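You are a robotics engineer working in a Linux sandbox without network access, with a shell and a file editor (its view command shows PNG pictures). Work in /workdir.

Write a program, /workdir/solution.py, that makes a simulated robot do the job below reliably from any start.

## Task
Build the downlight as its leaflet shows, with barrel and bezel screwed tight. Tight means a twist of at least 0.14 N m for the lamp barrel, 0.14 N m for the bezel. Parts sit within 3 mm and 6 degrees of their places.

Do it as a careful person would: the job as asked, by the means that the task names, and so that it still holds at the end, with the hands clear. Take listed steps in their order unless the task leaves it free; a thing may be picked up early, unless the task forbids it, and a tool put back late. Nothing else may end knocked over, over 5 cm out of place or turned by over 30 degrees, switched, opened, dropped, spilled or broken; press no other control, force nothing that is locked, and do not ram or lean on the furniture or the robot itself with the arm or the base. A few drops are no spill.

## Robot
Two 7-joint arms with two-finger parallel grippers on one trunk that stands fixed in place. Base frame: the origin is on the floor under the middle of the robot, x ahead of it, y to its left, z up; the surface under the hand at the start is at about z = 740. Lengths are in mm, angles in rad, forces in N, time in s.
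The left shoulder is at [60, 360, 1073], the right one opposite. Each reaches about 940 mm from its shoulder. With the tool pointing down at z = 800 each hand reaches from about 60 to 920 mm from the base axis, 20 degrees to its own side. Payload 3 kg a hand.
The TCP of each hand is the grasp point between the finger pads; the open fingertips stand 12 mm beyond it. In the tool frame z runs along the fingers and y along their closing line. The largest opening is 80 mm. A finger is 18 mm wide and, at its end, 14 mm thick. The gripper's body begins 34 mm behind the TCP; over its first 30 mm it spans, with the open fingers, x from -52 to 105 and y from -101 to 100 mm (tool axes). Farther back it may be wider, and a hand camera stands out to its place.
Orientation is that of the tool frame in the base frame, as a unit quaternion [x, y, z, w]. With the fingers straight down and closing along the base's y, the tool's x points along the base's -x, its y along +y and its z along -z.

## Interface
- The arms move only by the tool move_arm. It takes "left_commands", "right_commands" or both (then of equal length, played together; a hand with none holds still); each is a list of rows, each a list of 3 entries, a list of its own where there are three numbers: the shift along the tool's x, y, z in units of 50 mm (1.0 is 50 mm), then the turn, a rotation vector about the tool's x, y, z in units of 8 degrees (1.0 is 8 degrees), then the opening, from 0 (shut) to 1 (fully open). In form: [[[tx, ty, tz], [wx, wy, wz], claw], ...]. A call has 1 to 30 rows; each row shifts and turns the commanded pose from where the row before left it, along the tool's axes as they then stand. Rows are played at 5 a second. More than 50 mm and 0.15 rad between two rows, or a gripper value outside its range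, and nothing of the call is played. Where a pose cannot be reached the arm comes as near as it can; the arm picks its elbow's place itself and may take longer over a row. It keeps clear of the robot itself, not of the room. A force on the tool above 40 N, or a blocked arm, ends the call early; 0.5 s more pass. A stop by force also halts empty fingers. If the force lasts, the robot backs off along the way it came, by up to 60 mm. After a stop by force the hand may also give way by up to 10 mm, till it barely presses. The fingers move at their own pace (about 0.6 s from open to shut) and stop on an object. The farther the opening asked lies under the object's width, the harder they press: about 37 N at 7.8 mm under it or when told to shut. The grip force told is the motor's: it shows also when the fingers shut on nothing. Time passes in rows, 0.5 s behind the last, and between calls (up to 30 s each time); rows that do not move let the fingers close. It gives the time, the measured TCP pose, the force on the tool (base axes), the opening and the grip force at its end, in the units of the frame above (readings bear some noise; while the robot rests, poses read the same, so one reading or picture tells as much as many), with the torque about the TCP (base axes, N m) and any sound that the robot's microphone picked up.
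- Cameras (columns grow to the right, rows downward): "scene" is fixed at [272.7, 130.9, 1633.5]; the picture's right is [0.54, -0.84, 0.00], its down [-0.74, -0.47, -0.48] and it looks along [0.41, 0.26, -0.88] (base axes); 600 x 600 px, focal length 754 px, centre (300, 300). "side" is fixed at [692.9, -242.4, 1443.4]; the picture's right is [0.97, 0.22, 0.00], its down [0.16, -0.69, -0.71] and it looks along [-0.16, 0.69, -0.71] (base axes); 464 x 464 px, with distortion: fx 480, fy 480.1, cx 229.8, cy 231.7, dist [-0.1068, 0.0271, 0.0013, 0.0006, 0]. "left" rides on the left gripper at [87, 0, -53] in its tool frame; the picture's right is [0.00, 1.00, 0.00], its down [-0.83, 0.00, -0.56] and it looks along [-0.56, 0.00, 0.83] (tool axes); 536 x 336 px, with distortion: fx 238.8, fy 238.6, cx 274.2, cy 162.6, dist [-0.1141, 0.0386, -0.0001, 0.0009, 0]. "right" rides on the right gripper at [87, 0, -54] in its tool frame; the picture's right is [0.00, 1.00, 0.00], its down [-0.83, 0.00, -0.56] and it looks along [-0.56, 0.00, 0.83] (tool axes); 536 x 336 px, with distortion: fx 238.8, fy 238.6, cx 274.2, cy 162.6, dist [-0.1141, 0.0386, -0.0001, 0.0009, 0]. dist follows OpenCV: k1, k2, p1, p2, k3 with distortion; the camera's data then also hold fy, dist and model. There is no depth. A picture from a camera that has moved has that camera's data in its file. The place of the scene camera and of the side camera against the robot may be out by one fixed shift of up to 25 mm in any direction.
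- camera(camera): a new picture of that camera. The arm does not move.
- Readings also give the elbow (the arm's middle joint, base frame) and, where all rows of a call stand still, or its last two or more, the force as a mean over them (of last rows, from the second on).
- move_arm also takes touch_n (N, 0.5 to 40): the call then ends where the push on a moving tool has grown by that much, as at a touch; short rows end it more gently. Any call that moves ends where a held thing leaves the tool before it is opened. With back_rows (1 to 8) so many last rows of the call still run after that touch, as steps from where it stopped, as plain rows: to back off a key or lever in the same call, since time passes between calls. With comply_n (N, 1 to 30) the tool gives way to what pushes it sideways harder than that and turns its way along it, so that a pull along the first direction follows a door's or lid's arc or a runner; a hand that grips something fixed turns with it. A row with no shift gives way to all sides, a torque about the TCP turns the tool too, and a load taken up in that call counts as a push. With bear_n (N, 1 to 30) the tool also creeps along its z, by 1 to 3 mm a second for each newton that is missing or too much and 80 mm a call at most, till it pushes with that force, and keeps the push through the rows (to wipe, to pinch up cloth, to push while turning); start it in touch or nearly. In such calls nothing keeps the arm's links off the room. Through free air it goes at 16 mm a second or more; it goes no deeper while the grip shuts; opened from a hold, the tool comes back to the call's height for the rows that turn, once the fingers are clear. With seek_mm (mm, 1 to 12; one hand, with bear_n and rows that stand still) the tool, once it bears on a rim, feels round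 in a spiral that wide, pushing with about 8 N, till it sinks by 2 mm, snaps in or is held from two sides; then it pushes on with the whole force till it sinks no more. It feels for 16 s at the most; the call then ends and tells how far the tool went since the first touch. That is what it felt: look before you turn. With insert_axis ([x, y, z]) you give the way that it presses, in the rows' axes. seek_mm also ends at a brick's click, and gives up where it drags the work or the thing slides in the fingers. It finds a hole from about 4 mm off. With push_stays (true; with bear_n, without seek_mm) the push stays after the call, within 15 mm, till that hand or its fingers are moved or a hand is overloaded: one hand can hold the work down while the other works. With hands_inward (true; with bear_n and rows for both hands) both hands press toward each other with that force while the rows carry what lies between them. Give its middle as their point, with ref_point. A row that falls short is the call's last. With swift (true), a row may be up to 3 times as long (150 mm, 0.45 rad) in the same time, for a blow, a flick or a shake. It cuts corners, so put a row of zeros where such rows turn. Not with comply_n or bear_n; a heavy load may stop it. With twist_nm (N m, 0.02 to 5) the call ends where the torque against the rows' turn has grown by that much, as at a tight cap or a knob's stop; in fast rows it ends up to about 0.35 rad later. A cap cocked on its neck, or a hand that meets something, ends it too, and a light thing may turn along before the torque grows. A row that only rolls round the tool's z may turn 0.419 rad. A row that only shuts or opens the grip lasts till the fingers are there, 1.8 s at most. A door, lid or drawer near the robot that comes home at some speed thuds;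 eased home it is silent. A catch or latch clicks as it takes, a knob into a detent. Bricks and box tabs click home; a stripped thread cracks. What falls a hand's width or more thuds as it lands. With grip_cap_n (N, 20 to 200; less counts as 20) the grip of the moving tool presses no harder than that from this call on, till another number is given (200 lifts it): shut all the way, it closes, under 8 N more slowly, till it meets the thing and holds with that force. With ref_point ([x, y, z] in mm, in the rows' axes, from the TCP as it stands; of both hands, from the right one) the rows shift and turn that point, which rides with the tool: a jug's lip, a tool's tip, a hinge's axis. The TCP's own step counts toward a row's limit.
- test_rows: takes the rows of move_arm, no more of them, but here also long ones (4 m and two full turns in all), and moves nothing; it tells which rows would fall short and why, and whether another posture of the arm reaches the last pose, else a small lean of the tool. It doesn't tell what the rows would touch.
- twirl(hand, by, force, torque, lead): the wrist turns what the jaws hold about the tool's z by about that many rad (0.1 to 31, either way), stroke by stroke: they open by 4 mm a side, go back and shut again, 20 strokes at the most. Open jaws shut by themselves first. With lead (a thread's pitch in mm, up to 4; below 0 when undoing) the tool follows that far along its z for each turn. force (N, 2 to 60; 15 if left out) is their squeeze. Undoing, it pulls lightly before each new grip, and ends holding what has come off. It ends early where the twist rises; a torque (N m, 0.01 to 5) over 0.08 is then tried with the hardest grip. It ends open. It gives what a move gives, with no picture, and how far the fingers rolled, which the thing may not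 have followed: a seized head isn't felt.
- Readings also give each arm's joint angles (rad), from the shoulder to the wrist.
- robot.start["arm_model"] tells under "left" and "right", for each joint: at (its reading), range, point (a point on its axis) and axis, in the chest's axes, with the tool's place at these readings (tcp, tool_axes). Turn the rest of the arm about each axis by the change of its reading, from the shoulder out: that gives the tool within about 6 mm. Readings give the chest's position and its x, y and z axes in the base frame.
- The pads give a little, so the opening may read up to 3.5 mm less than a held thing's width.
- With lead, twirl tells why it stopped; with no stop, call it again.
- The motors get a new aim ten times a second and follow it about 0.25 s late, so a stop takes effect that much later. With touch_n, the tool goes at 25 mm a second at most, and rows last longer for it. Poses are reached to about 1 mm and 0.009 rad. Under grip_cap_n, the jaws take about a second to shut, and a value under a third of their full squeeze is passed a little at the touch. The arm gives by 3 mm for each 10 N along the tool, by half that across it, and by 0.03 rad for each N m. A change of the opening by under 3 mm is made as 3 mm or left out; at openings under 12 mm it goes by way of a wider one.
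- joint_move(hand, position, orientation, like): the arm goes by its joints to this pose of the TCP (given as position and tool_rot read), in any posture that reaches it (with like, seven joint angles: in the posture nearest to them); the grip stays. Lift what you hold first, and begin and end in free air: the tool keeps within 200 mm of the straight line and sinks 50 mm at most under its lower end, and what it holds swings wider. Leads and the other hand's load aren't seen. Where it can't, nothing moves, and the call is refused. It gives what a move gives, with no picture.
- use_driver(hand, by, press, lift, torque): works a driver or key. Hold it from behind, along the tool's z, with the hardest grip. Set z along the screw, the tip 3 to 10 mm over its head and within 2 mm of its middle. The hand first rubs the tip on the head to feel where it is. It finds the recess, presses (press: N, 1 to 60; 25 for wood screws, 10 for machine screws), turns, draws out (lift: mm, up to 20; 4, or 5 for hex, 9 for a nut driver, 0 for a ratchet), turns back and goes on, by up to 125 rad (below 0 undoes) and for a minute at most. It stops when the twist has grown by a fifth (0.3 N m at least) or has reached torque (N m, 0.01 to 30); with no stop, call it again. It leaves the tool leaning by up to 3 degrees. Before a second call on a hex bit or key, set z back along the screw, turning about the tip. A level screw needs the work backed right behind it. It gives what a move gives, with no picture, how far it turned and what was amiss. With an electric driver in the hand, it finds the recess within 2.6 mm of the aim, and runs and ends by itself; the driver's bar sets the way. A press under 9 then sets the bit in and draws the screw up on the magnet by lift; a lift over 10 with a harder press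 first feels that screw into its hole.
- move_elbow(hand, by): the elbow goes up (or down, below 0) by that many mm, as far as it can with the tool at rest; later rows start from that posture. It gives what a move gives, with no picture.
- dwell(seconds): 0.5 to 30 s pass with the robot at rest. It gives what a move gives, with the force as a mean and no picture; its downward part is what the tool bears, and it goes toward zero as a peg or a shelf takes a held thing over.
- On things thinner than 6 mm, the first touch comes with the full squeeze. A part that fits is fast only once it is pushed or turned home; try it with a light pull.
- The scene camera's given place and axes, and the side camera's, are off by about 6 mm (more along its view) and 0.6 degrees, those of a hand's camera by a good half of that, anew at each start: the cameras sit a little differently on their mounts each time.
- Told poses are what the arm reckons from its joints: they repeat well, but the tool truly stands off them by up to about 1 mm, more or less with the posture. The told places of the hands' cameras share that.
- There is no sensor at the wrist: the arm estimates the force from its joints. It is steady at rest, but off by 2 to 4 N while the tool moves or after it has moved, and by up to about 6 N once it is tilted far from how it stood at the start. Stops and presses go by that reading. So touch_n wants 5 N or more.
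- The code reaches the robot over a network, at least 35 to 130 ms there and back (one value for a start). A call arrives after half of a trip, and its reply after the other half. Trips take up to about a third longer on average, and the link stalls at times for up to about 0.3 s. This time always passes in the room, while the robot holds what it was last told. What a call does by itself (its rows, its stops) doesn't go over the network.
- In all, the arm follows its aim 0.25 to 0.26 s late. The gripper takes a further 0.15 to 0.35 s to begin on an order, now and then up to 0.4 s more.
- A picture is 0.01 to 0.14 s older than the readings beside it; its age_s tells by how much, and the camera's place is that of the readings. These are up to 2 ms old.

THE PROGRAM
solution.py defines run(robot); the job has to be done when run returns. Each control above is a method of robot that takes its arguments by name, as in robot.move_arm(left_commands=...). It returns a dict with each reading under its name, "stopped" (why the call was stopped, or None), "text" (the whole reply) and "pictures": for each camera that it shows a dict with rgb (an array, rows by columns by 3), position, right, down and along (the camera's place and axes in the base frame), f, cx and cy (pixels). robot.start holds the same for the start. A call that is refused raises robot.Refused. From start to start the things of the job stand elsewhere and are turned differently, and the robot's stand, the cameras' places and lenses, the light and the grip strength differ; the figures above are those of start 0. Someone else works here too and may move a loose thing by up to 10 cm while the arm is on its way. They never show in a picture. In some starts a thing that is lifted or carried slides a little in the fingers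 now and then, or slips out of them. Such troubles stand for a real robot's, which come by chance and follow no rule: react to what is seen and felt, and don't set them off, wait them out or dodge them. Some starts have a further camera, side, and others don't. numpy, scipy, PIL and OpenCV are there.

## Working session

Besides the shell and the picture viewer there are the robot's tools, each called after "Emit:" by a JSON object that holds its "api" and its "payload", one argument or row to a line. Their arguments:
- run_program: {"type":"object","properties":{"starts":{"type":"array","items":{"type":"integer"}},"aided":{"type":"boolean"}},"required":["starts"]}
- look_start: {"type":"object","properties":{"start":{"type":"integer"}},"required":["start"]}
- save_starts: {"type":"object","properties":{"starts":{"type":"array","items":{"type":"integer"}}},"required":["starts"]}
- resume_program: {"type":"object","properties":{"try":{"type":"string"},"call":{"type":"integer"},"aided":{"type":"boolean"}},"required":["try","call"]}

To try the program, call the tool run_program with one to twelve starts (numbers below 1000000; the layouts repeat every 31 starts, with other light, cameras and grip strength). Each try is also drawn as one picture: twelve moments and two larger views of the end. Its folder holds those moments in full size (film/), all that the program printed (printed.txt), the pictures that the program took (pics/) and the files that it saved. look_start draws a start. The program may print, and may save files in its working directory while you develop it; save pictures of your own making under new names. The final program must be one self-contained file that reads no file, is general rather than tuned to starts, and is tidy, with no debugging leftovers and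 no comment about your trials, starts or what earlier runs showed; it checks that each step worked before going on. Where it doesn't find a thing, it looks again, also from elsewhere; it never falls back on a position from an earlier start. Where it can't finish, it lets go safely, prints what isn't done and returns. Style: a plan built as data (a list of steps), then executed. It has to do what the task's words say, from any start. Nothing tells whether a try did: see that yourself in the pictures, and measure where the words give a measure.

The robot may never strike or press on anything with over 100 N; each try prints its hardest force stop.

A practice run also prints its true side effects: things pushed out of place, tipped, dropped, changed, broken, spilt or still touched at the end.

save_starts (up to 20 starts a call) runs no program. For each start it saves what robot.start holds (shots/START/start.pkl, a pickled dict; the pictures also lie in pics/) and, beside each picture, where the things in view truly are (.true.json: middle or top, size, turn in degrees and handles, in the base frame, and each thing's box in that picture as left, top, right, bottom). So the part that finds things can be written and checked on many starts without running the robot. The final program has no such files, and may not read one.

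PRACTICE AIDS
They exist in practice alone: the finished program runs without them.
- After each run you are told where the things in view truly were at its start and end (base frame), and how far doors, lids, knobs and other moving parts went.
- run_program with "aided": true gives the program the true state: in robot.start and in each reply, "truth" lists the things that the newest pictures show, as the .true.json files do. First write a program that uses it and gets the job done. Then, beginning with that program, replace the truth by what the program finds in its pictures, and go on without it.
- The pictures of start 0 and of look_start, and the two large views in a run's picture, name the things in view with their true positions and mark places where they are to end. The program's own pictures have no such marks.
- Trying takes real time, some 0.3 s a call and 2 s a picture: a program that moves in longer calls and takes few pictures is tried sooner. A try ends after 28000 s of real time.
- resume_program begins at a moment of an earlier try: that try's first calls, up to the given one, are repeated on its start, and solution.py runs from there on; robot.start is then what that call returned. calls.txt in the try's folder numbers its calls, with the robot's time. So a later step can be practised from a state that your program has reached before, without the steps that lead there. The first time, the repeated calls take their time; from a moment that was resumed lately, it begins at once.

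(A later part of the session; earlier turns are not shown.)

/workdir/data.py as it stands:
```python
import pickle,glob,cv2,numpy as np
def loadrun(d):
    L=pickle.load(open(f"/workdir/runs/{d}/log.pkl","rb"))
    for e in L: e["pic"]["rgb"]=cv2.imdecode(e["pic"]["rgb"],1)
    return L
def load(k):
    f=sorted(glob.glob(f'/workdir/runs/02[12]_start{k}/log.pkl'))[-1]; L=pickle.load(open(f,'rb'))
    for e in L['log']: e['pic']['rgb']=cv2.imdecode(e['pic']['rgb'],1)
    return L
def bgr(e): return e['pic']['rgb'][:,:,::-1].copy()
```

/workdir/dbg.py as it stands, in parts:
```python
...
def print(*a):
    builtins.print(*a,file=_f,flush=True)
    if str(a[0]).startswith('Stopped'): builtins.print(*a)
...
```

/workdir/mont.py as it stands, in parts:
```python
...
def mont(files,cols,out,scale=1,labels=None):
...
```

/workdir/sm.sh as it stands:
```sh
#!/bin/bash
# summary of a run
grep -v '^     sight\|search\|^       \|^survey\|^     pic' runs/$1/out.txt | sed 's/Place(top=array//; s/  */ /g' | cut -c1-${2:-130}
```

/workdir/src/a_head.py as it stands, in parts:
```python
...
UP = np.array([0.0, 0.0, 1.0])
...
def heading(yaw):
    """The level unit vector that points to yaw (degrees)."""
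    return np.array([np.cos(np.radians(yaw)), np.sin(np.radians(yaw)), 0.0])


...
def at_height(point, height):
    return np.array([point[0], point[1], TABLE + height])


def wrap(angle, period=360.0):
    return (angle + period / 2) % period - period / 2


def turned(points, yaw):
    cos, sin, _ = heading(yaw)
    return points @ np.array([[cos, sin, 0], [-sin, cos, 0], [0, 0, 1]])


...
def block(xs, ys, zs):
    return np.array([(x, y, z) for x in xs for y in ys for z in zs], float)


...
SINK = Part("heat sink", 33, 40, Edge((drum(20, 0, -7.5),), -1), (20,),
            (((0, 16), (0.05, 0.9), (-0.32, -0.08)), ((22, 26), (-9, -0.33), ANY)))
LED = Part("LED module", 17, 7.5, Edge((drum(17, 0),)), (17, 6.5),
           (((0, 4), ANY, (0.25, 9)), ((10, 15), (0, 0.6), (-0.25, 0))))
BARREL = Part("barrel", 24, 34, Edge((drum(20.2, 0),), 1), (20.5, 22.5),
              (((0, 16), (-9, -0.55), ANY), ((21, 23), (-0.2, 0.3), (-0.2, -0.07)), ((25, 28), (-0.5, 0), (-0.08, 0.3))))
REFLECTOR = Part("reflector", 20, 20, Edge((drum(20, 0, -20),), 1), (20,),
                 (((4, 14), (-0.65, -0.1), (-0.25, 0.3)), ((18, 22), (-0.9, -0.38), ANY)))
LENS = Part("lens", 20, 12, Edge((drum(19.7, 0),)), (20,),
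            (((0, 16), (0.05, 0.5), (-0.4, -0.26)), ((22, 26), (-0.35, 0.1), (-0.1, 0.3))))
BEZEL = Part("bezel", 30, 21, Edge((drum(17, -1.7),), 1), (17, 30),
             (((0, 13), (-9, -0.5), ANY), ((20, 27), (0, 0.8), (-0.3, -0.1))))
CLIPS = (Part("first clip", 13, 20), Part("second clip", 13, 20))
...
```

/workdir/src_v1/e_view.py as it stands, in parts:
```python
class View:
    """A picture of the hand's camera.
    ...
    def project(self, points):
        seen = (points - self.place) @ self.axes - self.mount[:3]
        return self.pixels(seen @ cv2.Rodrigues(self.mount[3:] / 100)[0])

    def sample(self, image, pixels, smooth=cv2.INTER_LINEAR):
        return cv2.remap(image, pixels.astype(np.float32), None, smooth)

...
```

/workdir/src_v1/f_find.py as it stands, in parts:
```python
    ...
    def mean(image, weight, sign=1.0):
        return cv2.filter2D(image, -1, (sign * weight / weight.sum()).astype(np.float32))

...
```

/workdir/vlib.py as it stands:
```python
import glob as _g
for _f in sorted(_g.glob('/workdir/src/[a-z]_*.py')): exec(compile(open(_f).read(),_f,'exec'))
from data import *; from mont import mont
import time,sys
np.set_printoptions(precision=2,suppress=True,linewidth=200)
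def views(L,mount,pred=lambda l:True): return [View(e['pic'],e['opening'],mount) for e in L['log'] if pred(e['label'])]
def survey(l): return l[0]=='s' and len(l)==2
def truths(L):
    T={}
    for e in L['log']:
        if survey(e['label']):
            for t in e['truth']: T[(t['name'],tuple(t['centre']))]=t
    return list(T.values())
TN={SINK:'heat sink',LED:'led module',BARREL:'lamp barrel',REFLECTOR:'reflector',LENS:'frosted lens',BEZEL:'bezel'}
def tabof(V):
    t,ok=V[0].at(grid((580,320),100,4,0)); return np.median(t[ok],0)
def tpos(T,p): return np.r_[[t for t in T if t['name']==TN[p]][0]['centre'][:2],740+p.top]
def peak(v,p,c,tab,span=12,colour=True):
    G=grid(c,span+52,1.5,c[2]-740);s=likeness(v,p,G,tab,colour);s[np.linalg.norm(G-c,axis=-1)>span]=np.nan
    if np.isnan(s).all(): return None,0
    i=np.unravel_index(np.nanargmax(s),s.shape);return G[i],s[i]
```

Emit:
{"api": "run_program", "payload": {
  "starts": [0,3,4,5,6,7],
  "aided": true
}}

```text
start 0: the program ran to its end; ended at 785 s after 745 calls; force stops 0; side effects: none; picture: runs/026_start0/film.png
truly, at the start (base frame, mm): heat sink middle [665.0, 472.0, 763.0], turned 162.0 degrees; led module middle [472.0, 288.0, 744.0], turned 71.0 degrees; spring clip middle [653.0, 325.0, 754.0], turned -87.0 degrees; spring clip middle [649.0, 401.0, 754.0], turned 93.0 degrees; reflector middle [666.0, 232.0, 750.0], turned 140.0 degrees; frosted lens middle [566.0, 97.0, 746.0], turned -16.0 degrees; lamp barrel middle [508.0, 489.0, 757.0], turned 157.0 degrees; bezel middle [575.0, 291.0, 750.0], turned 90.0 degrees; yellow plug middle [544.0, -22.0, 746.0], turned 90.0 degrees; green plug middle [492.0, -22.0, 746.0], turned 90.0 degrees; red plug middle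 [440.0, -22.0, 746.0], turned 90.0 degrees; blue plug middle [388.0, -22.0, 746.0], turned 90.0 degrees
truly, at the end (base frame, mm): heat sink middle [473.0, 342.0, 763.0], turned 81.0 degrees; led module middle [473.0, 342.0, 784.0], turned 79.0 degrees; spring clip middle [466.0, 296.0, 762.0], turned -99.0 degrees; spring clip middle [479.0, 388.0, 762.0], turned 81.0 degrees; reflector middle [472.0, 342.0, 800.0], turned -49.0 degrees; frosted lens middle [472.0, 342.0, 813.0], turned 149.0 degrees; lamp barrel middle [473.0, 342.0, 789.0], turned 179.0 degrees; bezel middle [473.0, 342.0, 811.0], turned -106.0 degrees; clip holder middle [651.0, 363.0, 748.0], turned -87.0 degrees; downlight leaflet middle [832.0, 264.0, 873.0], turned -91.0 degrees; green plug middle [492.0, -22.0, 746.0], turned 90.0 degrees; red plug middle [440.0, -22.0, 746.0], turned 90.0 degrees; yellow plug middle [544.0, -22.0, 746.0], turned 90.0 degrees; blue plug middle [388.0, -22.0, 746.0], turned 90.0 degrees; brown mailer left inner wall middle [493.0, -577.0, 741.0], turned to 0.0 degrees (shut 90.0, open 0.0); socket lid middle [672.0, -555.0, 794.0], turned to -0.0 degrees (shut 0.0, open 115.0)
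truly, parts that move: socket lid turns from 0 (shut) to 115 (open) degrees: -0 at the start, -0 to -0 on the way, -0 at the end; brown mailer left inner wall turns from 90 (shut) to 0 (open) degrees: 0 at the start, 0 to 0 on the way, 0 at the end

start 3: the program ran to its end; ended at 320 s after 305 calls; force stops 0; side effects: dl led is still touched; picture: runs/026_start3/film.png
truly, at the start (base frame, mm): heat sink middle [501.0, 361.0, 763.0], turned 11.0 degrees; led module middle [420.0, 363.0, 744.0], turned 168.0 degrees; spring clip middle [597.0, 288.0, 754.0], turned -87.0 degrees; spring clip middle [593.0, 365.0, 754.0], turned 93.0 degrees; reflector middle [450.0, 197.0, 750.0], turned -122.0 degrees; frosted lens middle [470.0, 515.0, 746.0], turned 8.0 degrees; lamp barrel middle [602.0, 479.0, 757.0], turned 57.0 degrees; bezel middle [698.0, 318.0, 750.0], turned -75.0 degrees; green plug middle [542.0, 28.0, 746.0], turned 90.0 degrees; red plug middle [490.0, 28.0, 746.0], turned 90.0 degrees; yellow plug middle [594.0, 28.0, 746.0], turned 90.0 degrees; blue plug middle [438.0, 28.0, 746.0], turned 90.0 degrees; clip holder middle [595.0, 326.0, 748.0], turned -87.0 degrees
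truly, at the end (base frame, mm): heat sink middle [504.0, 394.0, 763.0], turned 87.0 degrees; led module middle [507.0, 394.0, 790.0], turned 87.0 degrees; spring clip middle [502.0, 347.0, 762.0], turned -93.0 degrees; spring clip middle [506.0, 440.0, 762.0], turned 87.0 degrees; reflector middle [450.0, 197.0, 750.0], turned -122.0 degrees; frosted lens middle [470.0, 515.0, 746.0], turned 8.0 degrees; lamp barrel middle [602.0, 479.0, 757.0], turned 57.0 degrees; bezel middle [698.0, 318.0, 750.0], turned -75.0 degrees; clip holder middle [595.0, 326.0, 748.0], turned -87.0 degrees; red plug middle [490.0, 28.0, 746.0], turned 90.0 degrees; green plug middle [542.0, 28.0, 746.0], turned 90.0 degrees; blue plug middle [438.0, 28.0, 746.0], turned 90.0 degrees; yellow plug middle [594.0, 28.0, 746.0], turned 90.0 degrees; downlight leaflet middle [926.0, 334.0, 873.0], turned -74.0 degrees; brown mailer left inner wall middle [543.0, -527.0, 741.0], turned to 0.0 degrees (shut 90.0, open 0.0); brown mailer left wall top middle [543.0, -564.0, 741.0], turned to 0.0 degrees (shut 90.0, open 0.0)
truly, parts that move: brown mailer left inner wall turns from 90 (shut) to 0 (open) degrees: 0 at the start, 0 to 0 on the way, 0 at the end; brown mailer left wall top turns from 90 (shut) to 0 (open) degrees: 0 at the start, 0 to 0 on the way, 0 at the end
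Stopped: the LED module does not go on. Not done: set the LED module on its pins.

start 4: the program ran to its end; ended at 276 s after 292 calls; force stops 0; side effects: dl clip0 is still touched; picture: runs/026_start4/film.png
truly, at the start (base frame, mm): heat sink middle [341.0, 242.0, 763.0], turned 131.0 degrees; led module middle [527.0, 623.0, 744.0], turned 165.0 degrees; spring clip middle [537.0, 477.0, 754.0], turned -90.0 degrees; spring clip middle [537.0, 554.0, 754.0], turned 90.0 degrees; reflector middle [402.0, 557.0, 750.0], turned 74.0 degrees; frosted lens middle [619.0, 511.0, 746.0], turned 30.0 degrees; lamp barrel middle [587.0, 282.0, 757.0], turned -70.0 degrees; bezel middle [424.0, 391.0, 750.0], turned -156.0 degrees; red plug middle [390.0, 128.0, 746.0], turned 90.0 degrees; green plug middle [442.0, 128.0, 746.0], turned 90.0 degrees; blue plug middle [338.0, 128.0, 746.0], turned 90.0 degrees; yellow plug middle [494.0, 128.0, 746.0], turned 90.0 degrees; clip holder middle [537.0, 516.0, 748.0], turned -90.0 degrees
truly, at the end (base frame, mm): heat sink middle [395.0, 219.0, 763.0], turned 90.0 degrees; led module middle [527.0, 623.0, 744.0], turned 165.0 degrees; spring clip middle [395.0, 265.0, 772.0], turned 90.0 degrees; spring clip middle [537.0, 554.0, 754.0], turned 90.0 degrees; reflector middle [402.0, 557.0, 750.0], turned 74.0 degrees; frosted lens middle [619.0, 511.0, 746.0], turned 30.0 degrees; lamp barrel middle [587.0, 282.0, 757.0], turned -70.0 degrees; bezel middle [424.0, 391.0, 750.0], turned -156.0 degrees; red plug middle [390.0, 128.0, 746.0], turned 90.0 degrees; green plug middle [442.0, 128.0, 746.0], turned 90.0 degrees; blue plug middle [338.0, 128.0, 746.0], turned 90.0 degrees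; yellow plug middle [494.0, 128.0, 746.0], turned 90.0 degrees; clip holder middle [536.0, 516.0, 748.0], turned -90.0 degrees; socket lid middle [622.0, -405.0, 794.0], turned to -0.0 degrees (shut 0.0, open 115.0); brown mailer left inner wall middle [443.0, -427.0, 741.0], turned to 0.0 degrees (shut 90.0, open 0.0); brown mailer left wall top middle [443.0, -464.0, 741.0], turned to 0.0 degrees (shut 90.0, open 0.0)
truly, parts that move: socket lid turns from 0 (shut) to 115 (open) degrees: -0 at the start, -0 to -0 on the way, -0 at the end; brown mailer left inner wall turns from 90 (shut) to 0 (open) degrees: 0 at the start, 0 to 0 on the way, 0 at the end; brown mailer left wall top turns from 90 (shut) to 0 (open) degrees: 0 at the start, 0 to 0 on the way, 0 at the end; brown mailer left outer wall turns from 90 (shut) to 0 (open) degrees: -0 at the start, -0 to -0 on the way, -0 at the end; brown mailer left back ear turns from 90 (shut) to 0 (open) degrees: 0 at the start, 0 to 0 on the way, 0 at the end
Stopped: the first clip does not go on. Not done: put the first clip in.

start 5: the program ran to its end; ended at 770 s after 736 calls; force stops 0; side effects: none; picture: runs/026_start5/film.png
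truly, at the start (base frame, mm): heat sink middle [718.0, 216.0, 763.0], turned 11.0 degrees; led module middle [795.0, 222.0, 744.0], turned 16.0 degrees; spring clip middle [666.0, 288.0, 754.0], turned -103.0 degrees; spring clip middle [683.0, 362.0, 754.0], turned 77.0 degrees; reflector middle [549.0, 185.0, 750.0], turned -49.0 degrees; frosted lens middle [522.0, 345.0, 746.0], turned -11.0 degrees; lamp barrel middle [674.0, 138.0, 757.0], turned -15.0 degrees; bezel middle [768.0, 128.0, 750.0], turned 106.0 degrees; blue plug middle [538.0, -22.0, 746.0], turned 90.0 degrees; clip holder middle [675.0, 325.0, 748.0], turned -103.0 degrees; red plug middle [590.0, -22.0, 746.0], turned 90.0 degrees; green plug middle [642.0, -22.0, 746.0], turned 90.0 degrees
truly, at the end (base frame, mm): heat sink middle [620.0, 56.0, 763.0], turned -130.0 degrees; led module middle [620.0, 56.0, 784.0], turned -131.0 degrees; spring clip middle [591.0, 21.0, 762.0], turned -130.0 degrees; spring clip middle [650.0, 92.0, 762.0], turned 50.0 degrees; reflector middle [620.0, 56.0, 800.0], turned 173.0 degrees; frosted lens middle [619.0, 56.0, 813.0], turned -149.0 degrees; lamp barrel middle [620.0, 56.0, 789.0], turned 125.0 degrees; bezel middle [620.0, 56.0, 811.0], turned -33.0 degrees; green plug middle [642.0, -22.0, 746.0], turned 90.0 degrees; red plug middle [590.0, -22.0, 746.0], turned 90.0 degrees; yellow plug middle [694.0, -22.0, 746.0], turned 90.0 degrees; blue plug middle [538.0, -22.0, 746.0], turned 90.0 degrees; clip holder middle [675.0, 325.0, 748.0], turned -103.0 degrees; downlight leaflet middle [1001.0, 243.0, 873.0], turned -96.0 degrees

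start 6: the program ran to its end; ended at 737 s after 662 calls; force stops 0; side effects: none; picture: runs/026_start6/film.png
truly, at the start (base frame, mm): heat sink middle [659.0, 207.0, 763.0], turned 33.0 degrees; led module middle [583.0, 387.0, 744.0], turned -53.0 degrees; spring clip middle [807.0, 320.0, 754.0], turned -120.0 degrees; spring clip middle [845.0, 387.0, 754.0], turned 60.0 degrees; reflector middle [642.0, 67.0, 750.0], turned 177.0 degrees; frosted lens middle [835.0, 81.0, 746.0], turned -151.0 degrees; lamp barrel middle [707.0, 332.0, 757.0], turned -127.0 degrees; bezel middle [788.0, 164.0, 750.0], turned 170.0 degrees; blue plug middle [588.0, -22.0, 746.0], turned 90.0 degrees; red plug middle [640.0, -22.0, 746.0], turned 90.0 degrees; green plug middle [692.0, -22.0, 746.0], turned 90.0 degrees; yellow plug middle [744.0, -22.0, 746.0], turned 90.0 degrees
truly, at the end (base frame, mm): heat sink middle [661.0, 217.0, 763.0], turned 119.0 degrees; led module middle [661.0, 217.0, 784.0], turned 117.0 degrees; spring clip middle [638.0, 257.0, 762.0], turned 119.0 degrees; spring clip middle [684.0, 176.0, 762.0], turned -61.0 degrees; reflector middle [661.0, 217.0, 800.0], turned -3.0 degrees; frosted lens middle [661.0, 218.0, 813.0], turned 29.0 degrees; lamp barrel middle [661.0, 217.0, 789.0], turned -41.0 degrees; bezel middle [661.0, 217.0, 811.0], turned -10.0 degrees; clip holder middle [826.0, 354.0, 748.0], turned -120.0 degrees; green plug middle [692.0, -22.0, 746.0], turned 90.0 degrees; red plug middle [640.0, -22.0, 746.0], turned 90.0 degrees; yellow plug middle [744.0, -22.0, 746.0], turned 90.0 degrees; blue plug middle [588.0, -22.0, 746.0], turned 90.0 degrees; downlight leaflet middle [1021.0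, 229.0, 873.0], turned -91.0 degrees

start 7: the program ran to its end; ended at 267 s after 267 calls; force stops 0; side effects: dl led is still touched; picture: runs/026_start7/film.png
truly, at the start (base frame, mm): heat sink middle [511.0, 74.0, 763.0], turned 85.0 degrees; led module middle [783.0, 183.0, 744.0], turned 84.0 degrees; spring clip middle [746.0, 324.0, 754.0], turned -112.0 degrees; spring clip middle [775.0, 394.0, 754.0], turned 68.0 degrees; reflector middle [583.0, 156.0, 750.0], turned 93.0 degrees; frosted lens middle [774.0, 253.0, 746.0], turned -5.0 degrees; lamp barrel middle [616.0, 301.0, 757.0], turned -152.0 degrees; bezel middle [528.0, 442.0, 750.0], turned -101.0 degrees; blue plug middle [488.0, -22.0, 746.0], turned 90.0 degrees; red plug middle [540.0, -22.0, 746.0], turned 90.0 degrees; green plug middle [592.0, -22.0, 746.0], turned 90.0 degrees; yellow plug middle [644.0, -22.0, 746.0], turned 90.0 degrees
truly, at the end (base frame, mm): heat sink middle [510.0, 75.0, 763.0], turned 88.0 degrees; led module middle [512.0, 77.0, 791.0], turned 88.0 degrees; spring clip middle [513.0, 122.0, 762.0], turned 88.0 degrees; spring clip middle [508.0, 29.0, 762.0], turned -92.0 degrees; reflector middle [583.0, 156.0, 750.0], turned 93.0 degrees; frosted lens middle [774.0, 253.0, 746.0], turned -5.0 degrees; lamp barrel middle [616.0, 301.0, 757.0], turned -152.0 degrees; bezel middle [528.0, 442.0, 750.0], turned -101.0 degrees; blue plug middle [488.0, -22.0, 746.0], turned 90.0 degrees; red plug middle [540.0, -22.0, 746.0], turned 90.0 degrees; green plug middle [592.0, -22.0, 746.0], turned 90.0 degrees; yellow plug middle [644.0, -22.0, 746.0], turned 90.0 degrees; clip holder middle [760.0, 360.0, 748.0], turned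 -112.0 degrees
Stopped: the LED module does not go on. Not done: set the LED module on its pins.
```

```bash
cd /workdir; for k in 3 4 7; do echo "#### $k"; ./sm.sh 026_start$k 140 | grep -v 'seen\|paddle\|yaw [-0-9]' | tail -n 48 | awk '/feel/{printf "%s,%s:%s ", $2,$3,$4; next} {print}'; done
```

```text
#### 3
 STOP move_arm stopped in row 4 (left hand): the held thing left the tool; the commanded pose is now the measured one time_s: 75.8 left_posi
LOST the heat sink slips out of the fingers
site [18.0, 16.0, 6.0, -13.0, -15.0, -25.0] [502.29 392. 780. ] 90 19.390511608635837
 lamp [508.26 362.36 779.71] [-0.22 0.2 -0.29]
take heat sink [-75. 0. -0.5]
 grip [ 0.14 0.18 45.6 ] 38.8
 lamp [504.18 392.9 780.06] [1.89 0.9 0.06]
== put the first clip in
take first clip [-87. 0. -0.5]
 grip [-0.68 0.78 23.5 ] 14.5
 lamp [504.55 392.91 779.11] [ 0.37 0.02 -0.89]
put first clip 0 [-89.85 0. -0.5 ] [ 0.82 0. -23.5 ] ([504.55, 392.91, 780. ]), yaw=90.15407739062842)
0.0,0.0:-0.2 -0.9,0.0:-0.5 0.9,0.0:9.6  lamp [504.54 393.29 779.29] [-0.01 0.38 -0.71]
== put the second clip in
take second clip [-87. 0. -0.5]
 grip [ 0.02 -0.11 23.6 ] 14.5
 lamp [504.54 393.45 780. ] [0. 0.16 0. ]
put second clip 180 [-89.28 0. -0.5 ] [ -0.11 -0. -23.6 ] ([504.54, 393.45, 780. ]), yaw=90.72127693300607)
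0.0,0.0:10.2  lamp [504.51 393.23 779.48] [-0.03 -0.22 -0.52]
== set the LED module on its pins
take LED module [ 0. 10. -0.5]
 grip [ 0.37 0.6 15.4 ] 32.8
 lamp [504.57 393.06 779.13] [ 0.06 -0.17 -0.87]
put LED module 0 [-77.23 10. -0.5 ] [ -0.37 -0. -15.4 ] ([504.57, 393.06, 780. ]), yaw=90.87230844434828)
0.0,0.0:3.3 -0.9,0.0:-2.4 0.9,0.0:-2.2 0.0,-0.9:3.4 0.0,0.9:-3.2 -0.9,-0.9:3.6 -0.9,0.9:-3.0 0.9,-0.9:-2.5 0.9,0.9:-2.8 -1.8,0.0:-3.0 1.8,0.0:-3.1 -1.8,-0.9:-2.4 -1.8,0.9:-2.7 1.8,-0.9:-3.0 1.8,0.9:-3.1 0.0,-1.8:-2.9 0.0,1.8:-3.1 -0.9,-1.8:3.6 -0.9,1.8:-3.1 Stopped: the LED module does not go on. Not done: set the LED module on its pins.
#### 4
== look the table over
room 692.0 704.0 280.0
== calibrate the hand's camera
mount heat sink [ 2.83 -0.73 0.21 0.47 -0.12 0.43] [-0.47 0.31 -0.76] 6 [0.08 0.08 0.36 0.17 0.15 0.29]
== give the heat sink room
site [-36.0, -36.0, -36.0, -36.0, -36.0, -36.0] [394. 222. 780.] 90 18.85541245080388
take heat sink [-15. -10. -0.5]
 grip [ 0.13 -0.13 46.9 ] 38.6
 lamp [394.15 221.99 780.16] [ 0.15 -0.01 0.16]
== put the first clip in
take first clip [-90. 0. -0.5]
 grip [-0.15 -0.04 23.5 ] 14.2
 lamp [394.27 221.69 780. ] [ 0.12 -0.29 0. ]
put first clip 0 [89.81 0. -0.5 ] [ -0.04 0. -23.5 ] ([394.27, 221.69, 780. ]), yaw=89.8050364306441)
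0.0,0.0:6.4 -0.9,0.0:6.5 0.9,0.0:5.5 -1.8,0.0:5.4 1.8,0.0:5.4 0.0,-0.9:5.5 0.0,0.9:5.5 -0.9,-0.9:5.5 -0.9,0.9:5.5 0.9,-0.9:5.7 0.9,0.9:5.8 -2.7,0.0:5.6 2.7,0.0:5.8 -1.8,-0.9:5.7 -1.8,0.9:5.6 1.8,-0.9:5.7 1.8,0.9:5.6 -2.7,-0.9:5.9 -2.7,0.9:5.8 Stopped: the first clip does not go on. Not done: put the first clip in.
#### 7
== look the table over
room 548.0 873.5652173913044 428.0
== calibrate the hand's camera
mount heat sink [-4.72 1.6 2.34 -0.56 1.38 0.37] [ 0.05 0.76 -0.31] 6 [0.2 0.23 0.12 0.44 0.4 0.17]
== give the heat sink room
site [24.0, 8.0, 24.0, 12.0, 24.0, 24.0] [513.57 78. 780. ] 90 19.940440364259924
 lamp [512.25 75.2 779.31] [ 0.34 -0.32 -0.69]
 lamp [512.3 75.08 779.73] [ 0.05 -0.12 -0.27]
== put the first clip in
take first clip [68. 0. -0.5]
 grip [-0.44 0.52 24.3 ] 14.0
 lamp [512.36 74.93 779.39] [ 0.06 -0.15 -0.61]
put first clip 0 [-95.27 0. -0.5 ] [ -0.3 -0. -24.3] ([512.36, 74.93, 780. ]), yaw=84.73282264405523)
0.0,0.0:10.2  lamp [512.66 75.34 779.04] [ 0.3 0.41 -0.96]
== put the second clip in
take second clip [68. 10. -0.5]
 grip [ 0.27 0.19 25.9 ] 14.0
 lamp [512.36 75.06 780. ] [-0.3 -0.28 0. ]
put second clip 180 [-95.6 10. -0.5] [ -0.28 0. -25.9 ] ([512.36, 75.06, 780. ]), yaw=84.39763312302347)
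0.0,0.0:10.3  lamp [512.9 74.8 779.97] [ 0.54 -0.26 -0.03]
== set the LED module on its pins
take LED module [-45. 0. -0.5]
 grip [-0.26 -0.47 12.8 ] 33.0
 lamp [512.97 74.85 779.63] [ 0.06 0.05 -0.37]
put LED module 0 [-43.19 0. -0.5 ] [ -0.15 0. -12.8 ] ([512.97, 74.85, 780. ]), yaw=85.89802641433208)
0.0,0.0:3.0 -0.9,0.0:3.1 0.9,0.0:-2.9 0.0,-0.9:3.1 0.0,0.9:-2.9 -0.9,-0.9:3.3 -0.9,0.9:-2.4 0.9,-0.9:3.0 0.9,0.9:-2.8 -1.8,0.0:3.2 1.8,0.0:-3.0 -1.8,-0.9:3.2 -1.8,0.9:-2.3 1.8,-0.9:-2.8 1.8,0.9:-2.5 0.0,-1.8:-2.6 0.0,1.8:-2.9 -0.9,-1.8:3.1 -0.9,1.8:-3.3 Stopped: the LED module does not go on. Not done: set the LED module on its pins.
```

```bash
cd /workdir && cat > t32.py <<'E'
from vlib import *
for run in sys.argv[1:]:
    L=loadrun(run); print('##',run); last=None
    for i,e in enumerate(L):
        if e['pos'] is None: continue
        P=np.array(e['pos']); R=Rotation.from_quat(e['rot']).as_matrix()
        yaw=np.degrees(np.arctan2(-R[0,1],R[1,1])); pit=np.degrees(np.arctan2(R[:,2]@heading(yaw),-R[2,2]))
        W={'heat sink':38.8,'led module':32.9,'spring clip':14.2,'reflector':38.5,'frosted lens':38.5,'lamp barrel':47.6,'bezel':59}
        c=[(np.linalg.norm(t['centre']-P),t) for t in e['truth'] if t['name'] in W and abs(W[t['name']]-e['opening'])<1.6 and np.linalg.norm(t['centre']-P)<27]
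        if not c: continue
        t=min(c,key=lambda a:a[0])[1]
        d=(t['centre']-P)@R*[-1,1,-1]
        if t['name']!=last: print('\n ',t['name'][-6:],end=': ')
        last=t['name']
        print(f"[{i}] {d[0]:.1f},{d[1]:.1f},{d[2]:.1f} t{t['tilt']} p{pit:.0f} y{wrap(t['yaw']-yaw):.0f}",end=' | ')
    print()
E
python3 t32.py 026_start{0,3,4,5,6,7}
```

```text
## 026_start0

  t sink: [14] -4.2,-0.6,-22.9 t0 p10 y87 | [15] -3.9,-0.1,-23.0 t0 p10 y87 | 
  g clip: [20] -10.3,-0.2,-9.7 t0 p0 y0 | [21] -9.6,-0.3,-9.6 t0 p-0 y-1 | [22] -10.1,-0.2,-9.5 t0 p0 y-0 | [23] -9.0,-0.5,-9.6 t0 p-0 y-0 | [24] -9.6,-0.3,-9.4 t0 p0 y0 | [29] -8.0,0.1,-9.1 t0 p-0 y0 | [30] -8.4,0.8,-8.7 t0 p-0 y0 | [31] -8.0,0.6,-9.0 t0 p0 y-1 | [32] -7.3,0.3,-9.0 t0 p0 y-0 | [33] -7.3,0.2,-9.2 t0 p0 y0 | 
  module: [38] 1.7,-0.5,-10.7 t0 p-10 y116 | [39] 2.1,0.2,-10.6 t10 p0 y116 | [40] 2.2,0.0,-11.0 t10 p-0 y116 | [41] 1.2,-0.2,-11.7 t0 p-10 y116 | [42] 1.8,-0.4,-10.9 t0 p-10 y116 | 
  barrel: [47] -1.4,-0.3,-7.5 t0 p10 y67 | [48] -1.8,-0.5,-7.9 t10 p0 y67 | [49] -1.1,-0.1,-7.4 t0 p10 y67 | [50] -1.6,-0.2,-7.0 t0 p10 y67 | 
  lector: [76] -0.5,-0.6,-16.6 t0 p-0 y175 | [77] -0.1,0.0,-16.2 t0 p0 y175 | [78] 0.1,0.5,-16.0 t0 p0 y175 | [79] 0.1,-0.3,-16.4 t0 p-0 y175 | 
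  d lens: [84] 0.2,-0.3,-10.2 t0 p0 y-16 | [85] 1.3,-0.7,-9.7 t1 p0 y-16 | [86] 1.1,-0.1,-10.3 t0 p0 y-16 | [87] 0.6,-0.1,-10.8 t0 p0 y-16 | 
  bezel: [92] 0.4,-0.3,-13.2 t0 p-0 y90 | [93] 0.4,-0.5,-12.6 t0 p-0 y91 | [94] 0.2,-0.3,-12.1 t0 p-0 y91 | [95] 0.5,-0.0,-12.4 t1 p0 y90 | 
## 026_start3

  t sink: [16] 0.7,0.8,-23.0 t0 p0 y101 | [25] 1.5,0.2,-22.6 t0 p-0 y82 | [26] 1.2,0.0,-21.7 t0 p-0 y83 | 
  g clip: [31] 8.0,1.2,-9.5 t0 p-0 y-180 | [32] 7.5,0.5,-9.3 t0 p-0 y180 | [33] 7.3,0.3,-9.3 t0 p-0 y180 | [34] 7.5,0.5,-9.0 t0 p0 y180 | [35] 7.8,0.5,-9.6 t0 p-0 y180 | [40] -8.3,0.5,-9.6 t0 p0 y-1 | [41] -8.9,0.7,-9.7 t0 p-0 y-1 | [42] -9.1,1.2,-9.2 t0 p0 y-1 | [43] -9.1,1.3,-9.6 t0 p0 y-1 | [44] -8.6,0.4,-9.2 t1 p-0 y-0 | 
  module: [49] -1.4,0.0,-11.3 t0 p10 y168 | [50] -2.0,0.6,-13.7 t8 p0 y164 | [51] -2.2,0.0,-14.3 t8 p0 y164 | [52] -1.5,1.1,-13.8 t2 p10 y164 | [53] -2.3,1.0,-14.3 t0 p10 y164 | 
## 026_start4

  t sink: [14] 4.6,0.2,-23.5 t0 p-10 y146 | [15] 3.7,0.4,-23.3 t0 p-10 y146 | 
  g clip: [20] -9.9,-0.2,-9.5 t0 p-0 y-0 | [21] -9.3,-0.5,-9.8 t0 p-0 y0 | [22] -9.2,0.3,-9.8 t0 p-0 y0 | [23] -9.6,-0.5,-12.2 t4 p0 y0 | [24] -10.6,-0.6,-13.0 t2 p0 y0 | 
## 026_start5

  t sink: [12] -0.8,-0.6,-21.9 t0 p-0 y11 | [13] -0.1,0.6,-21.4 t1 p0 y12 | 
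  g clip: [18] 7.4,0.7,-10.4 t0 p0 y180 | [19] 7.5,-0.6,-9.8 t0 p0 y-180 | [20] 7.9,-0.8,-10.8 t0 p0 y-180 | [21] 7.8,-1.3,-10.1 t0 p-0 y180 | [22] 7.8,-0.6,-10.2 t0 p0 y-180 | [27] -10.2,0.3,-10.6 t0 p0 y0 | [28] -8.9,-0.7,-10.4 t0 p-0 y0 | [29] -9.1,-0.6,-9.9 t0 p-0 y0 | [30] -9.3,-1.4,-10.6 t0 p-0 y-0 | [31] -9.0,-1.0,-10.6 t0 p0 y0 | 
  module: [36] -3.4,0.2,-9.2 t0 p0 y1 | [37] -3.1,0.5,-9.0 t0 p-0 y1 | [38] -3.1,1.5,-9.6 t0 p-0 y1 | [39] -3.2,1.0,-9.5 t0 p-0 y1 | [40] -2.5,1.2,-9.4 t0 p0 y1 | 
  barrel: [45] -2.7,-0.9,-6.8 t0 p-0 y-15 | [46] -2.9,-0.8,-7.1 t0 p-0 y-15 | [47] -1.9,0.1,-6.6 t0 p-0 y-15 | [48] -2.3,-0.6,-6.4 t0 p0 y-15 | 
  lector: [67] -0.8,-1.0,-16.3 t0 p0 y-34 | [68] -0.9,-0.5,-16.9 t0 p0 y-34 | [69] -1.1,-0.6,-16.9 t0 p0 y-34 | [70] -1.6,-0.8,-16.8 t0 p-0 y-34 | 
  d lens: [75] -0.8,-0.3,-10.1 t0 p-0 y-11 | [76] -0.6,-0.2,-10.2 t0 p0 y-11 | [77] -0.6,0.4,-9.9 t0 p0 y-11 | [78] -0.2,-0.7,-10.5 t0 p0 y-11 | 
  bezel: [83] -0.7,-0.1,-11.4 t0 p0 y136 | [84] -0.9,-0.9,-12.1 t0 p0 y136 | [85] -0.9,-1.1,-12.1 t0 p0 y136 | [86] -1.0,-1.1,-12.0 t0 p0 y135 | 
## 026_start6

  g clip: [16] 9.2,0.1,-10.9 t0 p0 y-179 | [17] 7.5,-0.3,-11.3 t1 p-0 y-180 | [18] 7.2,-1.1,-11.2 t1 p-0 y-180 | [19] 7.7,-1.2,-10.5 t1 p-0 y-179 | [20] 7.5,-0.6,-10.7 t1 p-0 y-179 | [25] -8.4,0.5,-10.3 t0 p0 y1 | [26] -10.1,-1.0,-10.0 t0 p-0 y1 | [27] -10.2,-0.8,-11.5 t0 p-0 y1 | [28] -10.2,-0.5,-10.2 t0 p-0 y0 | [29] -9.5,-0.6,-10.3 t0 p-0 y-0 | 
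  module: [34] -1.8,1.8,-9.9 t0 p-0 y-53 | [35] -0.7,-0.6,-9.4 t0 p-0 y-53 | [36] -0.8,0.2,-10.2 t0 p-0 y-53 | [37] -0.2,-0.8,-9.7 t0 p-0 y-53 | [38] 0.4,-0.9,-10.0 t0 p-0 y-52 | 
  barrel: [43] 0.0,1.2,-6.6 t0 p0 y-142 | [44] -0.2,0.9,-6.3 t0 p0 y-142 | [45] 0.3,1.0,-6.9 t0 p0 y-142 | [46] -0.8,0.8,-6.6 t0 p0 y-142 | 
  lector: [65] 0.1,0.7,-15.9 t0 p0 y147 | [66] -0.5,1.4,-16.5 t0 p0 y147 | [67] -0.0,0.9,-15.6 t0 p0 y147 | [68] 0.3,1.1,-16.2 t0 p-0 y147 | 
  d lens: [73] -1.8,0.6,-11.1 t0 p10 y-106 | [74] -2.7,1.1,-11.0 t10 p-0 y-106 | [75] -2.7,1.1,-10.9 t0 p10 y-106 | [76] -3.1,0.7,-11.3 t0 p10 y-106 | 
  bezel: [81] -0.4,1.0,-12.9 t0 p0 y155 | [82] -0.5,1.3,-12.5 t0 p0 y155 | [83] -0.1,1.3,-12.4 t0 p0 y155 | [84] -0.5,0.8,-12.8 t0 p-0 y155 | 
## 026_start7

  g clip: [18] 7.2,-0.6,-10.3 t1 p-0 y-180 | [19] 9.4,-1.3,-9.8 t0 p0 y180 | [20] 9.1,-1.0,-9.7 t0 p-0 y-180 | [21] 8.9,-0.8,-9.5 t0 p0 y-180 | [22] 9.2,-0.8,-9.9 t0 p0 y-180 | [27] -12.5,-0.2,-9.8 t0 p10 y-0 | [28] -9.7,-0.8,-9.5 t10 p0 y-0 | [29] -10.3,-0.5,-9.7 t10 p0 y-0 | [30] -10.8,-1.5,-9.9 t0 p10 y-0 | [31] -10.7,-1.4,-9.6 t0 p10 y0 | 
  module: [36] -1.1,-1.1,-8.8 t0 p0 y129 | [37] -1.6,-1.0,-9.5 t0 p0 y129 | [38] -1.0,-1.6,-9.1 t0 p0 y129 | [39] -1.4,-1.5,-9.0 t0 p0 y129 | [40] -1.1,-1.1,-11.3 t0 p0 y131 | 
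```

```bash
cd /workdir && cat > t33.py <<'E'
from vlib import *
out=[];lab=[]
for spec in sys.argv[1:]:
    run,ids=spec.split(':'); L=loadrun(run if '_' in run else '026_start'+run)
    for i in map(int,ids.split(',')):
        out.append(bgr(L[i])[125:305,184:364]); lab.append(f'{run}:{i}')
mont(out,5,'pics/m.png',1.6,lab)
E
python3 t33.py 4:20,22,23,24 3:31,35 3:49,50,52,53 7:36,39,40 0:47,49,50 0:76,78,79 0:84,86,87 0:92,94,95
```

```text
(no output)
```

View /workdir/pics/m.png

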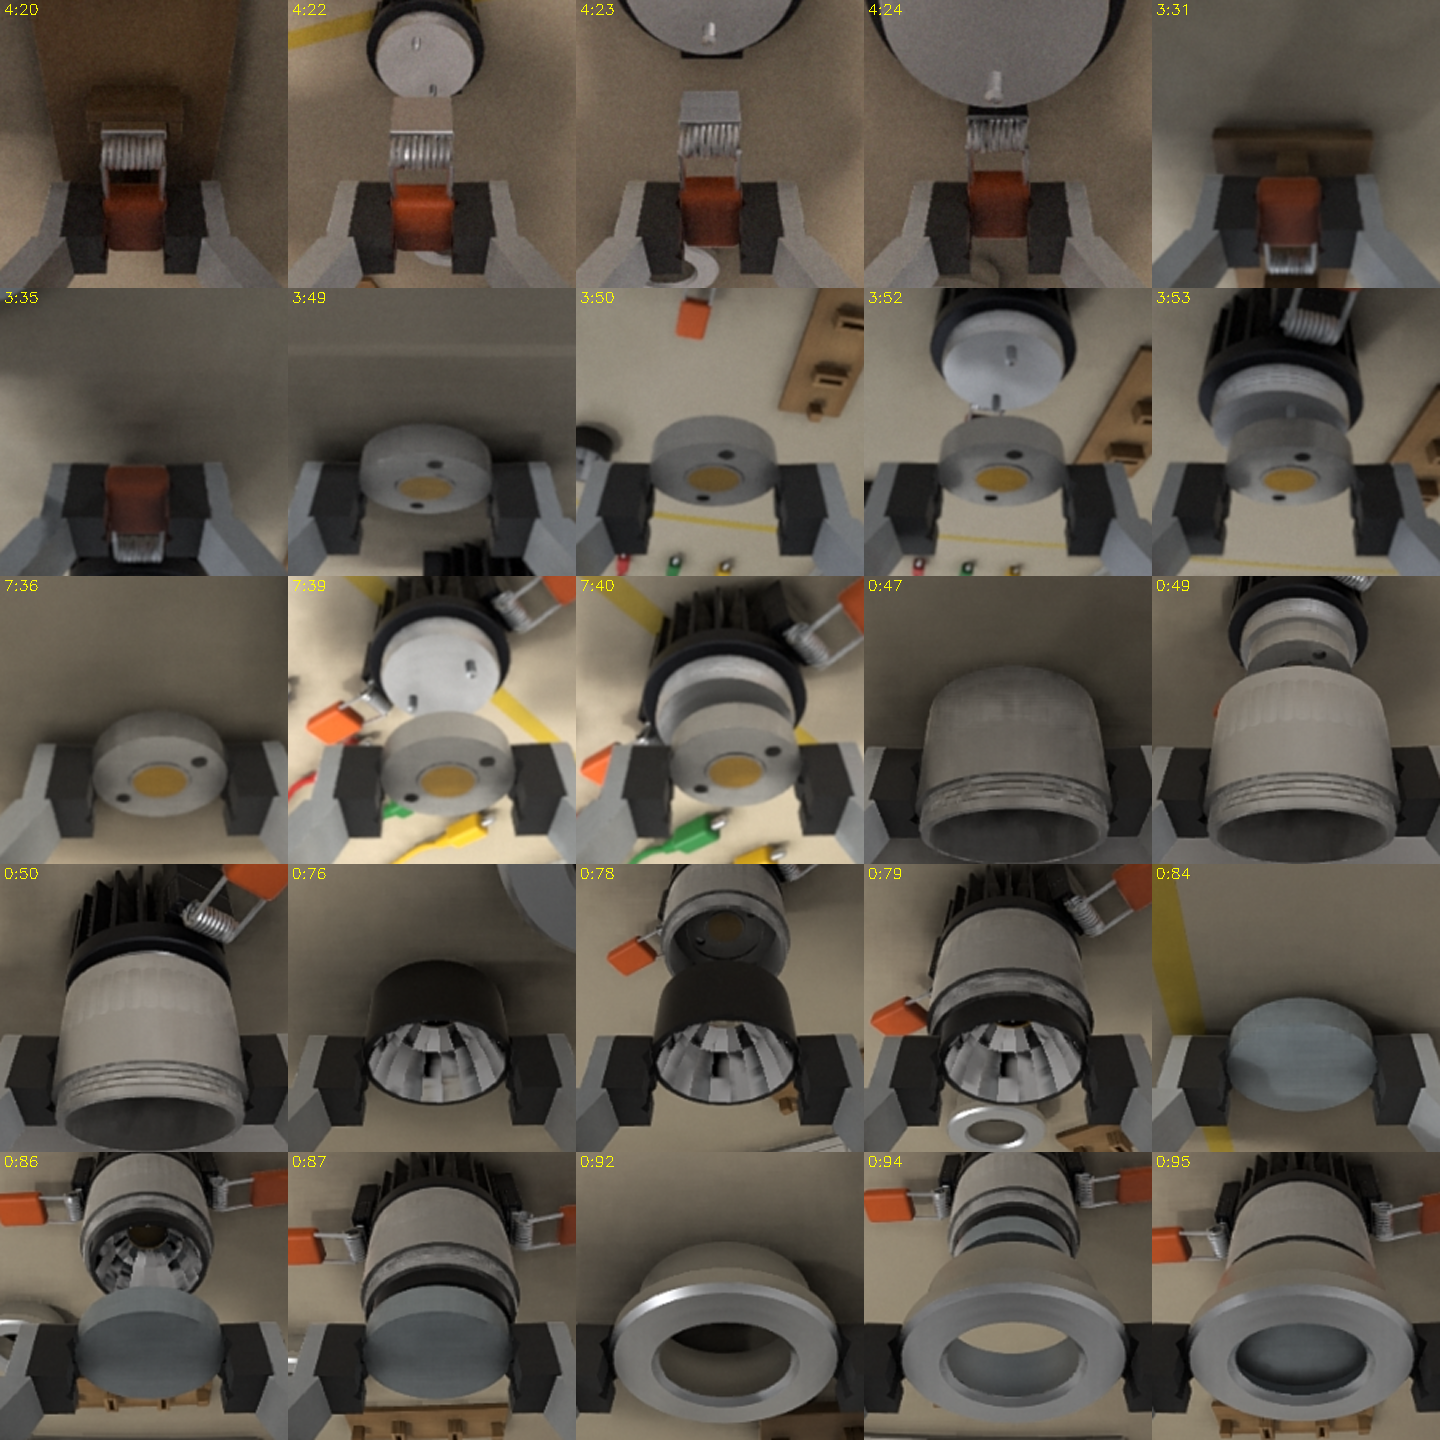

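```bash
cd /workdir && cat >> src/f_find.py <<'E'


def slide(before, now, face):
    """How far a held part has slid down between two pictures. face is a grid over its top in the first one."""
    def edges(view, drop):
        tones = view.sample(view.tones, before.project(face - drop * UP))
        down, across = (cv2.Sobel(tones, -1, *way) / 8 for way in ((0, 1), (1, 0)))
        energy = (down ** 2 + across ** 2).sum(-1) + 0.015 ** 2
        return np.array([(down ** 2 - across ** 2).sum(-1), 2 * (down * across).sum(-1)]) / energy

    pattern = edges(before, 0)
    pattern -= pattern.mean((1, 2), keepdims=True)
    drops = np.arange(-2, 14, 0.2)
    score = np.array([(pattern * edges(now, drop)).sum() for drop in drops])
    print("    slide", round(drops[score.argmax()], 1), round(score.max() / (pattern ** 2).sum(), 2), round(score[abs(drops - drops[score.argmax()]) > 1.5].max() / score.max(), 2))  #DBG
    return drops[score.argmax()]
E
cat > t34.py <<'E'
from vlib import *
import re,builtins
def mountof(run):
    l=[l for l in open(f'runs/{run}/out.txt') if l.startswith('mount')][-1]; a=re.findall(r'\[(.*?)\]',l)
    return np.array(a[0].split(),float),np.array(a[1].split(),float)
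W={'heat sink':(38.8,SINK),'led module':(32.9,LED),'spring clip':(14.2,CLIPS[0]),'reflector':(38.5,REFLECTOR),'frosted lens':(38.5,LENS),'lamp barrel':(47.6,BARREL),'bezel':(59,BEZEL)}
def print(*a): builtins.print(*a[1:],end=' | ')
for run in sys.argv[1:]:
    L=loadrun(run); builtins.print('\n##',run,end=''); last=None; mount,shift=mountof(run)
    for i,e in enumerate(L):
        if e['pos'] is None: continue
        P=np.array(e['pos']); R=Rotation.from_quat(e['rot']).as_matrix()
        yaw=np.degrees(np.arctan2(-R[0,1],R[1,1]))
        c=[(np.linalg.norm(t['centre']-P),t) for t in e['truth'] if t['name'] in W and abs(W[t['name']][0]-e['opening'])<1.6 and np.linalg.norm(t['centre']-P)<27]
        if not c: last=None; continue
        t=min(c,key=lambda a:a[0])[1]; part=W[t['name']][1]
        v=View(e['pic'],e['opening'],mount); v.place-=shift
        if t['name']!=last:
            builtins.print('\n ',t['name'][-6:],end=': '); ref=v
            top=at_height(t['centre'],part.top)
            if part in CLIPS: top=top+9.3*heading(t['yaw']); face=top+turned(block(np.arange(-24,12,.4),np.arange(-4.8,5,.4),[0]),t['yaw']).reshape(90,-1,3)
            else:
                xs=np.arange(-1,1,.4/part.radius)*(e['opening']/2+3); ys=np.arange(-1,1,.04)*e['opening']/4
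                face=top+turned(block(xs,ys,[0]),yaw).reshape(len(xs),-1,3)
        else: slide(ref,v,face)
        last=t['name']
E
python3 t34.py 026_start{0,3,4,5,6,7} 025_start{1,2}
```

```text
## 026_start0
  t sink:     slide -0.0 0.44 0.54

  g clip:     slide 0.2 0.53 0.75
    slide -0.0 0.57 0.71
    slide -0.0 0.64 0.66
    slide -0.0 0.68 0.71

  g clip:     slide 0.2 0.5 0.62
    slide 0.2 0.52 0.66
    slide -0.0 0.53 0.66
    slide -0.2 0.55 0.67

  module:     slide -0.0 0.7 0.6
    slide -0.0 0.7 0.61
    slide -0.0 0.68 0.64
    slide -0.0 0.7 0.65

  barrel:     slide -0.0 0.4 0.35
    slide -0.0 0.6 0.33
    slide -0.0 0.59 0.45

  lector:     slide -0.0 0.78 0.4
    slide -0.0 0.79 0.4
    slide -0.0 0.78 0.39

  d lens:     slide 0.2 0.52 0.25
    slide 0.2 0.54 0.23
    slide -0.0 0.54 0.52

  bezel:     slide -0.0 0.48 0.36
    slide -0.0 0.56 0.38
    slide 0.2 0.46 0.58

## 026_start3
  t sink: 
  t sink:     slide -0.0 0.78 0.44

  g clip:     slide -0.2 0.55 0.67
    slide -0.0 0.58 0.66
    slide -0.0 0.56 0.65
    slide -0.4 0.57 0.72

  g clip:     slide 0.2 0.52 0.62
    slide 0.2 0.47 0.64
    slide -0.0 0.52 0.64
    slide -0.2 0.54 0.61

  module:     slide 2.4 0.78 0.34
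    slide 2.4 0.78 0.33
    slide 2.4 0.72 0.35
    slide 2.2 0.69 0.29

## 026_start4
  t sink:     slide -0.0 0.46 0.5

  g clip:     slide -0.4 0.27 0.79
    slide 0.4 0.29 0.78
    slide 3.4 0.29 0.84
    slide 4.0 0.27 0.94

## 026_start5
  t sink:     slide -0.0 0.63 0.61

  g clip:     slide 0.2 0.7 0.74
    slide -0.0 0.65 0.76
    slide -0.0 0.69 0.78
    slide -0.0 0.72 0.76

  g clip:     slide -0.0 0.56 0.66
    slide -0.2 0.57 0.76
    slide -0.0 0.56 0.73
    slide -0.0 0.58 0.72

  module:     slide -0.0 0.73 0.48
    slide -0.0 0.74 0.49
    slide -0.0 0.73 0.46
    slide -0.0 0.77 0.53

  barrel:     slide -0.0 0.49 0.4
    slide -0.0 0.58 0.42
    slide -0.0 0.48 0.38

  lector:     slide -0.0 0.78 0.42
    slide -0.0 0.76 0.45
    slide -0.0 0.76 0.42

  d lens:     slide 0.2 0.58 0.35
    slide 0.2 0.62 0.25
    slide 0.2 0.64 0.32

  bezel:     slide -0.0 0.53 0.37
    slide -0.0 0.6 0.43
    slide 0.2 0.51 0.59

## 026_start6
  g clip:     slide -0.0 0.42 0.62
    slide -0.0 0.43 0.71
    slide -0.0 0.39 0.71
    slide -0.0 0.43 0.69

  g clip:     slide 0.4 0.4 0.76
    slide 0.4 0.44 0.59
    slide 0.2 0.46 0.64
    slide 0.2 0.43 0.71

  module:     slide -0.0 0.63 0.48
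    slide -0.0 0.63 0.45
    slide -0.0 0.62 0.46
    slide -0.0 0.62 0.47

  barrel:     slide -0.0 0.49 0.32
    slide -0.0 0.5 0.42
    slide -0.0 0.45 0.33

  lector:     slide -0.0 0.69 0.39
    slide -0.0 0.68 0.39
    slide -0.0 0.72 0.39

  d lens:     slide -0.0 0.26 0.22
    slide -0.0 0.31 0.33
    slide 0.2 0.34 0.44

  bezel:     slide -0.0 0.52 0.29
    slide -0.0 0.54 0.32
    slide -0.0 0.48 0.47

## 026_start7
  g clip:     slide 1.2 0.53 0.93
    slide 0.2 0.57 0.89
    slide -0.0 0.59 0.9
    slide 0.2 0.6 0.85

  g clip:     slide 0.4 0.49 0.63
    slide 0.4 0.57 0.56
    slide 0.4 0.58 0.65
    slide -0.2 0.32 0.63

  module:     slide -0.0 0.81 0.43
    slide -0.0 0.79 0.43
    slide -0.0 0.79 0.42
    slide 3.0 0.75 0.46

## 025_start1
  g clip:     slide -0.2 0.49 0.42
    slide -0.4 0.5 0.48
    slide -0.6 0.4 0.6

  g clip:     slide -0.2 0.4 0.64
    slide -0.2 0.4 0.73
    slide -0.2 0.43 0.66

  module:     slide -0.0 0.75 0.36
    slide -0.0 0.76 0.36
    slide -0.0 0.74 0.36

  barrel:     slide -0.0 0.48 0.38
    slide -0.0 0.46 0.44

  lector:     slide -0.0 0.74 0.33
    slide -0.0 0.75 0.35

  d lens:     slide 0.2 0.34 0.38
    slide -0.0 0.4 0.27

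## 025_start2
  g clip:     slide -0.0 0.77 0.56
    slide -0.0 0.78 0.48
    slide -0.0 0.71 0.49

  g clip:     slide -0.2 0.58 0.77
    slide -0.2 0.59 0.75
    slide -0.0 0.57 0.72

  module:     slide 0.2 0.73 0.68
    slide -0.0 0.75 0.73
    slide 0.2 0.75 0.65

  barrel:     slide -0.0 0.51 0.29
    slide -0.0 0.57 0.37

  lector:     slide -0.0 0.74 0.47
    slide -0.0 0.76 0.48

  d lens:     slide 0.2 0.74 0.22
    slide -0.0 0.76 0.31

  bezel:     slide -0.0 0.5 0.45
    slide -0.0 0.59 0.39
```

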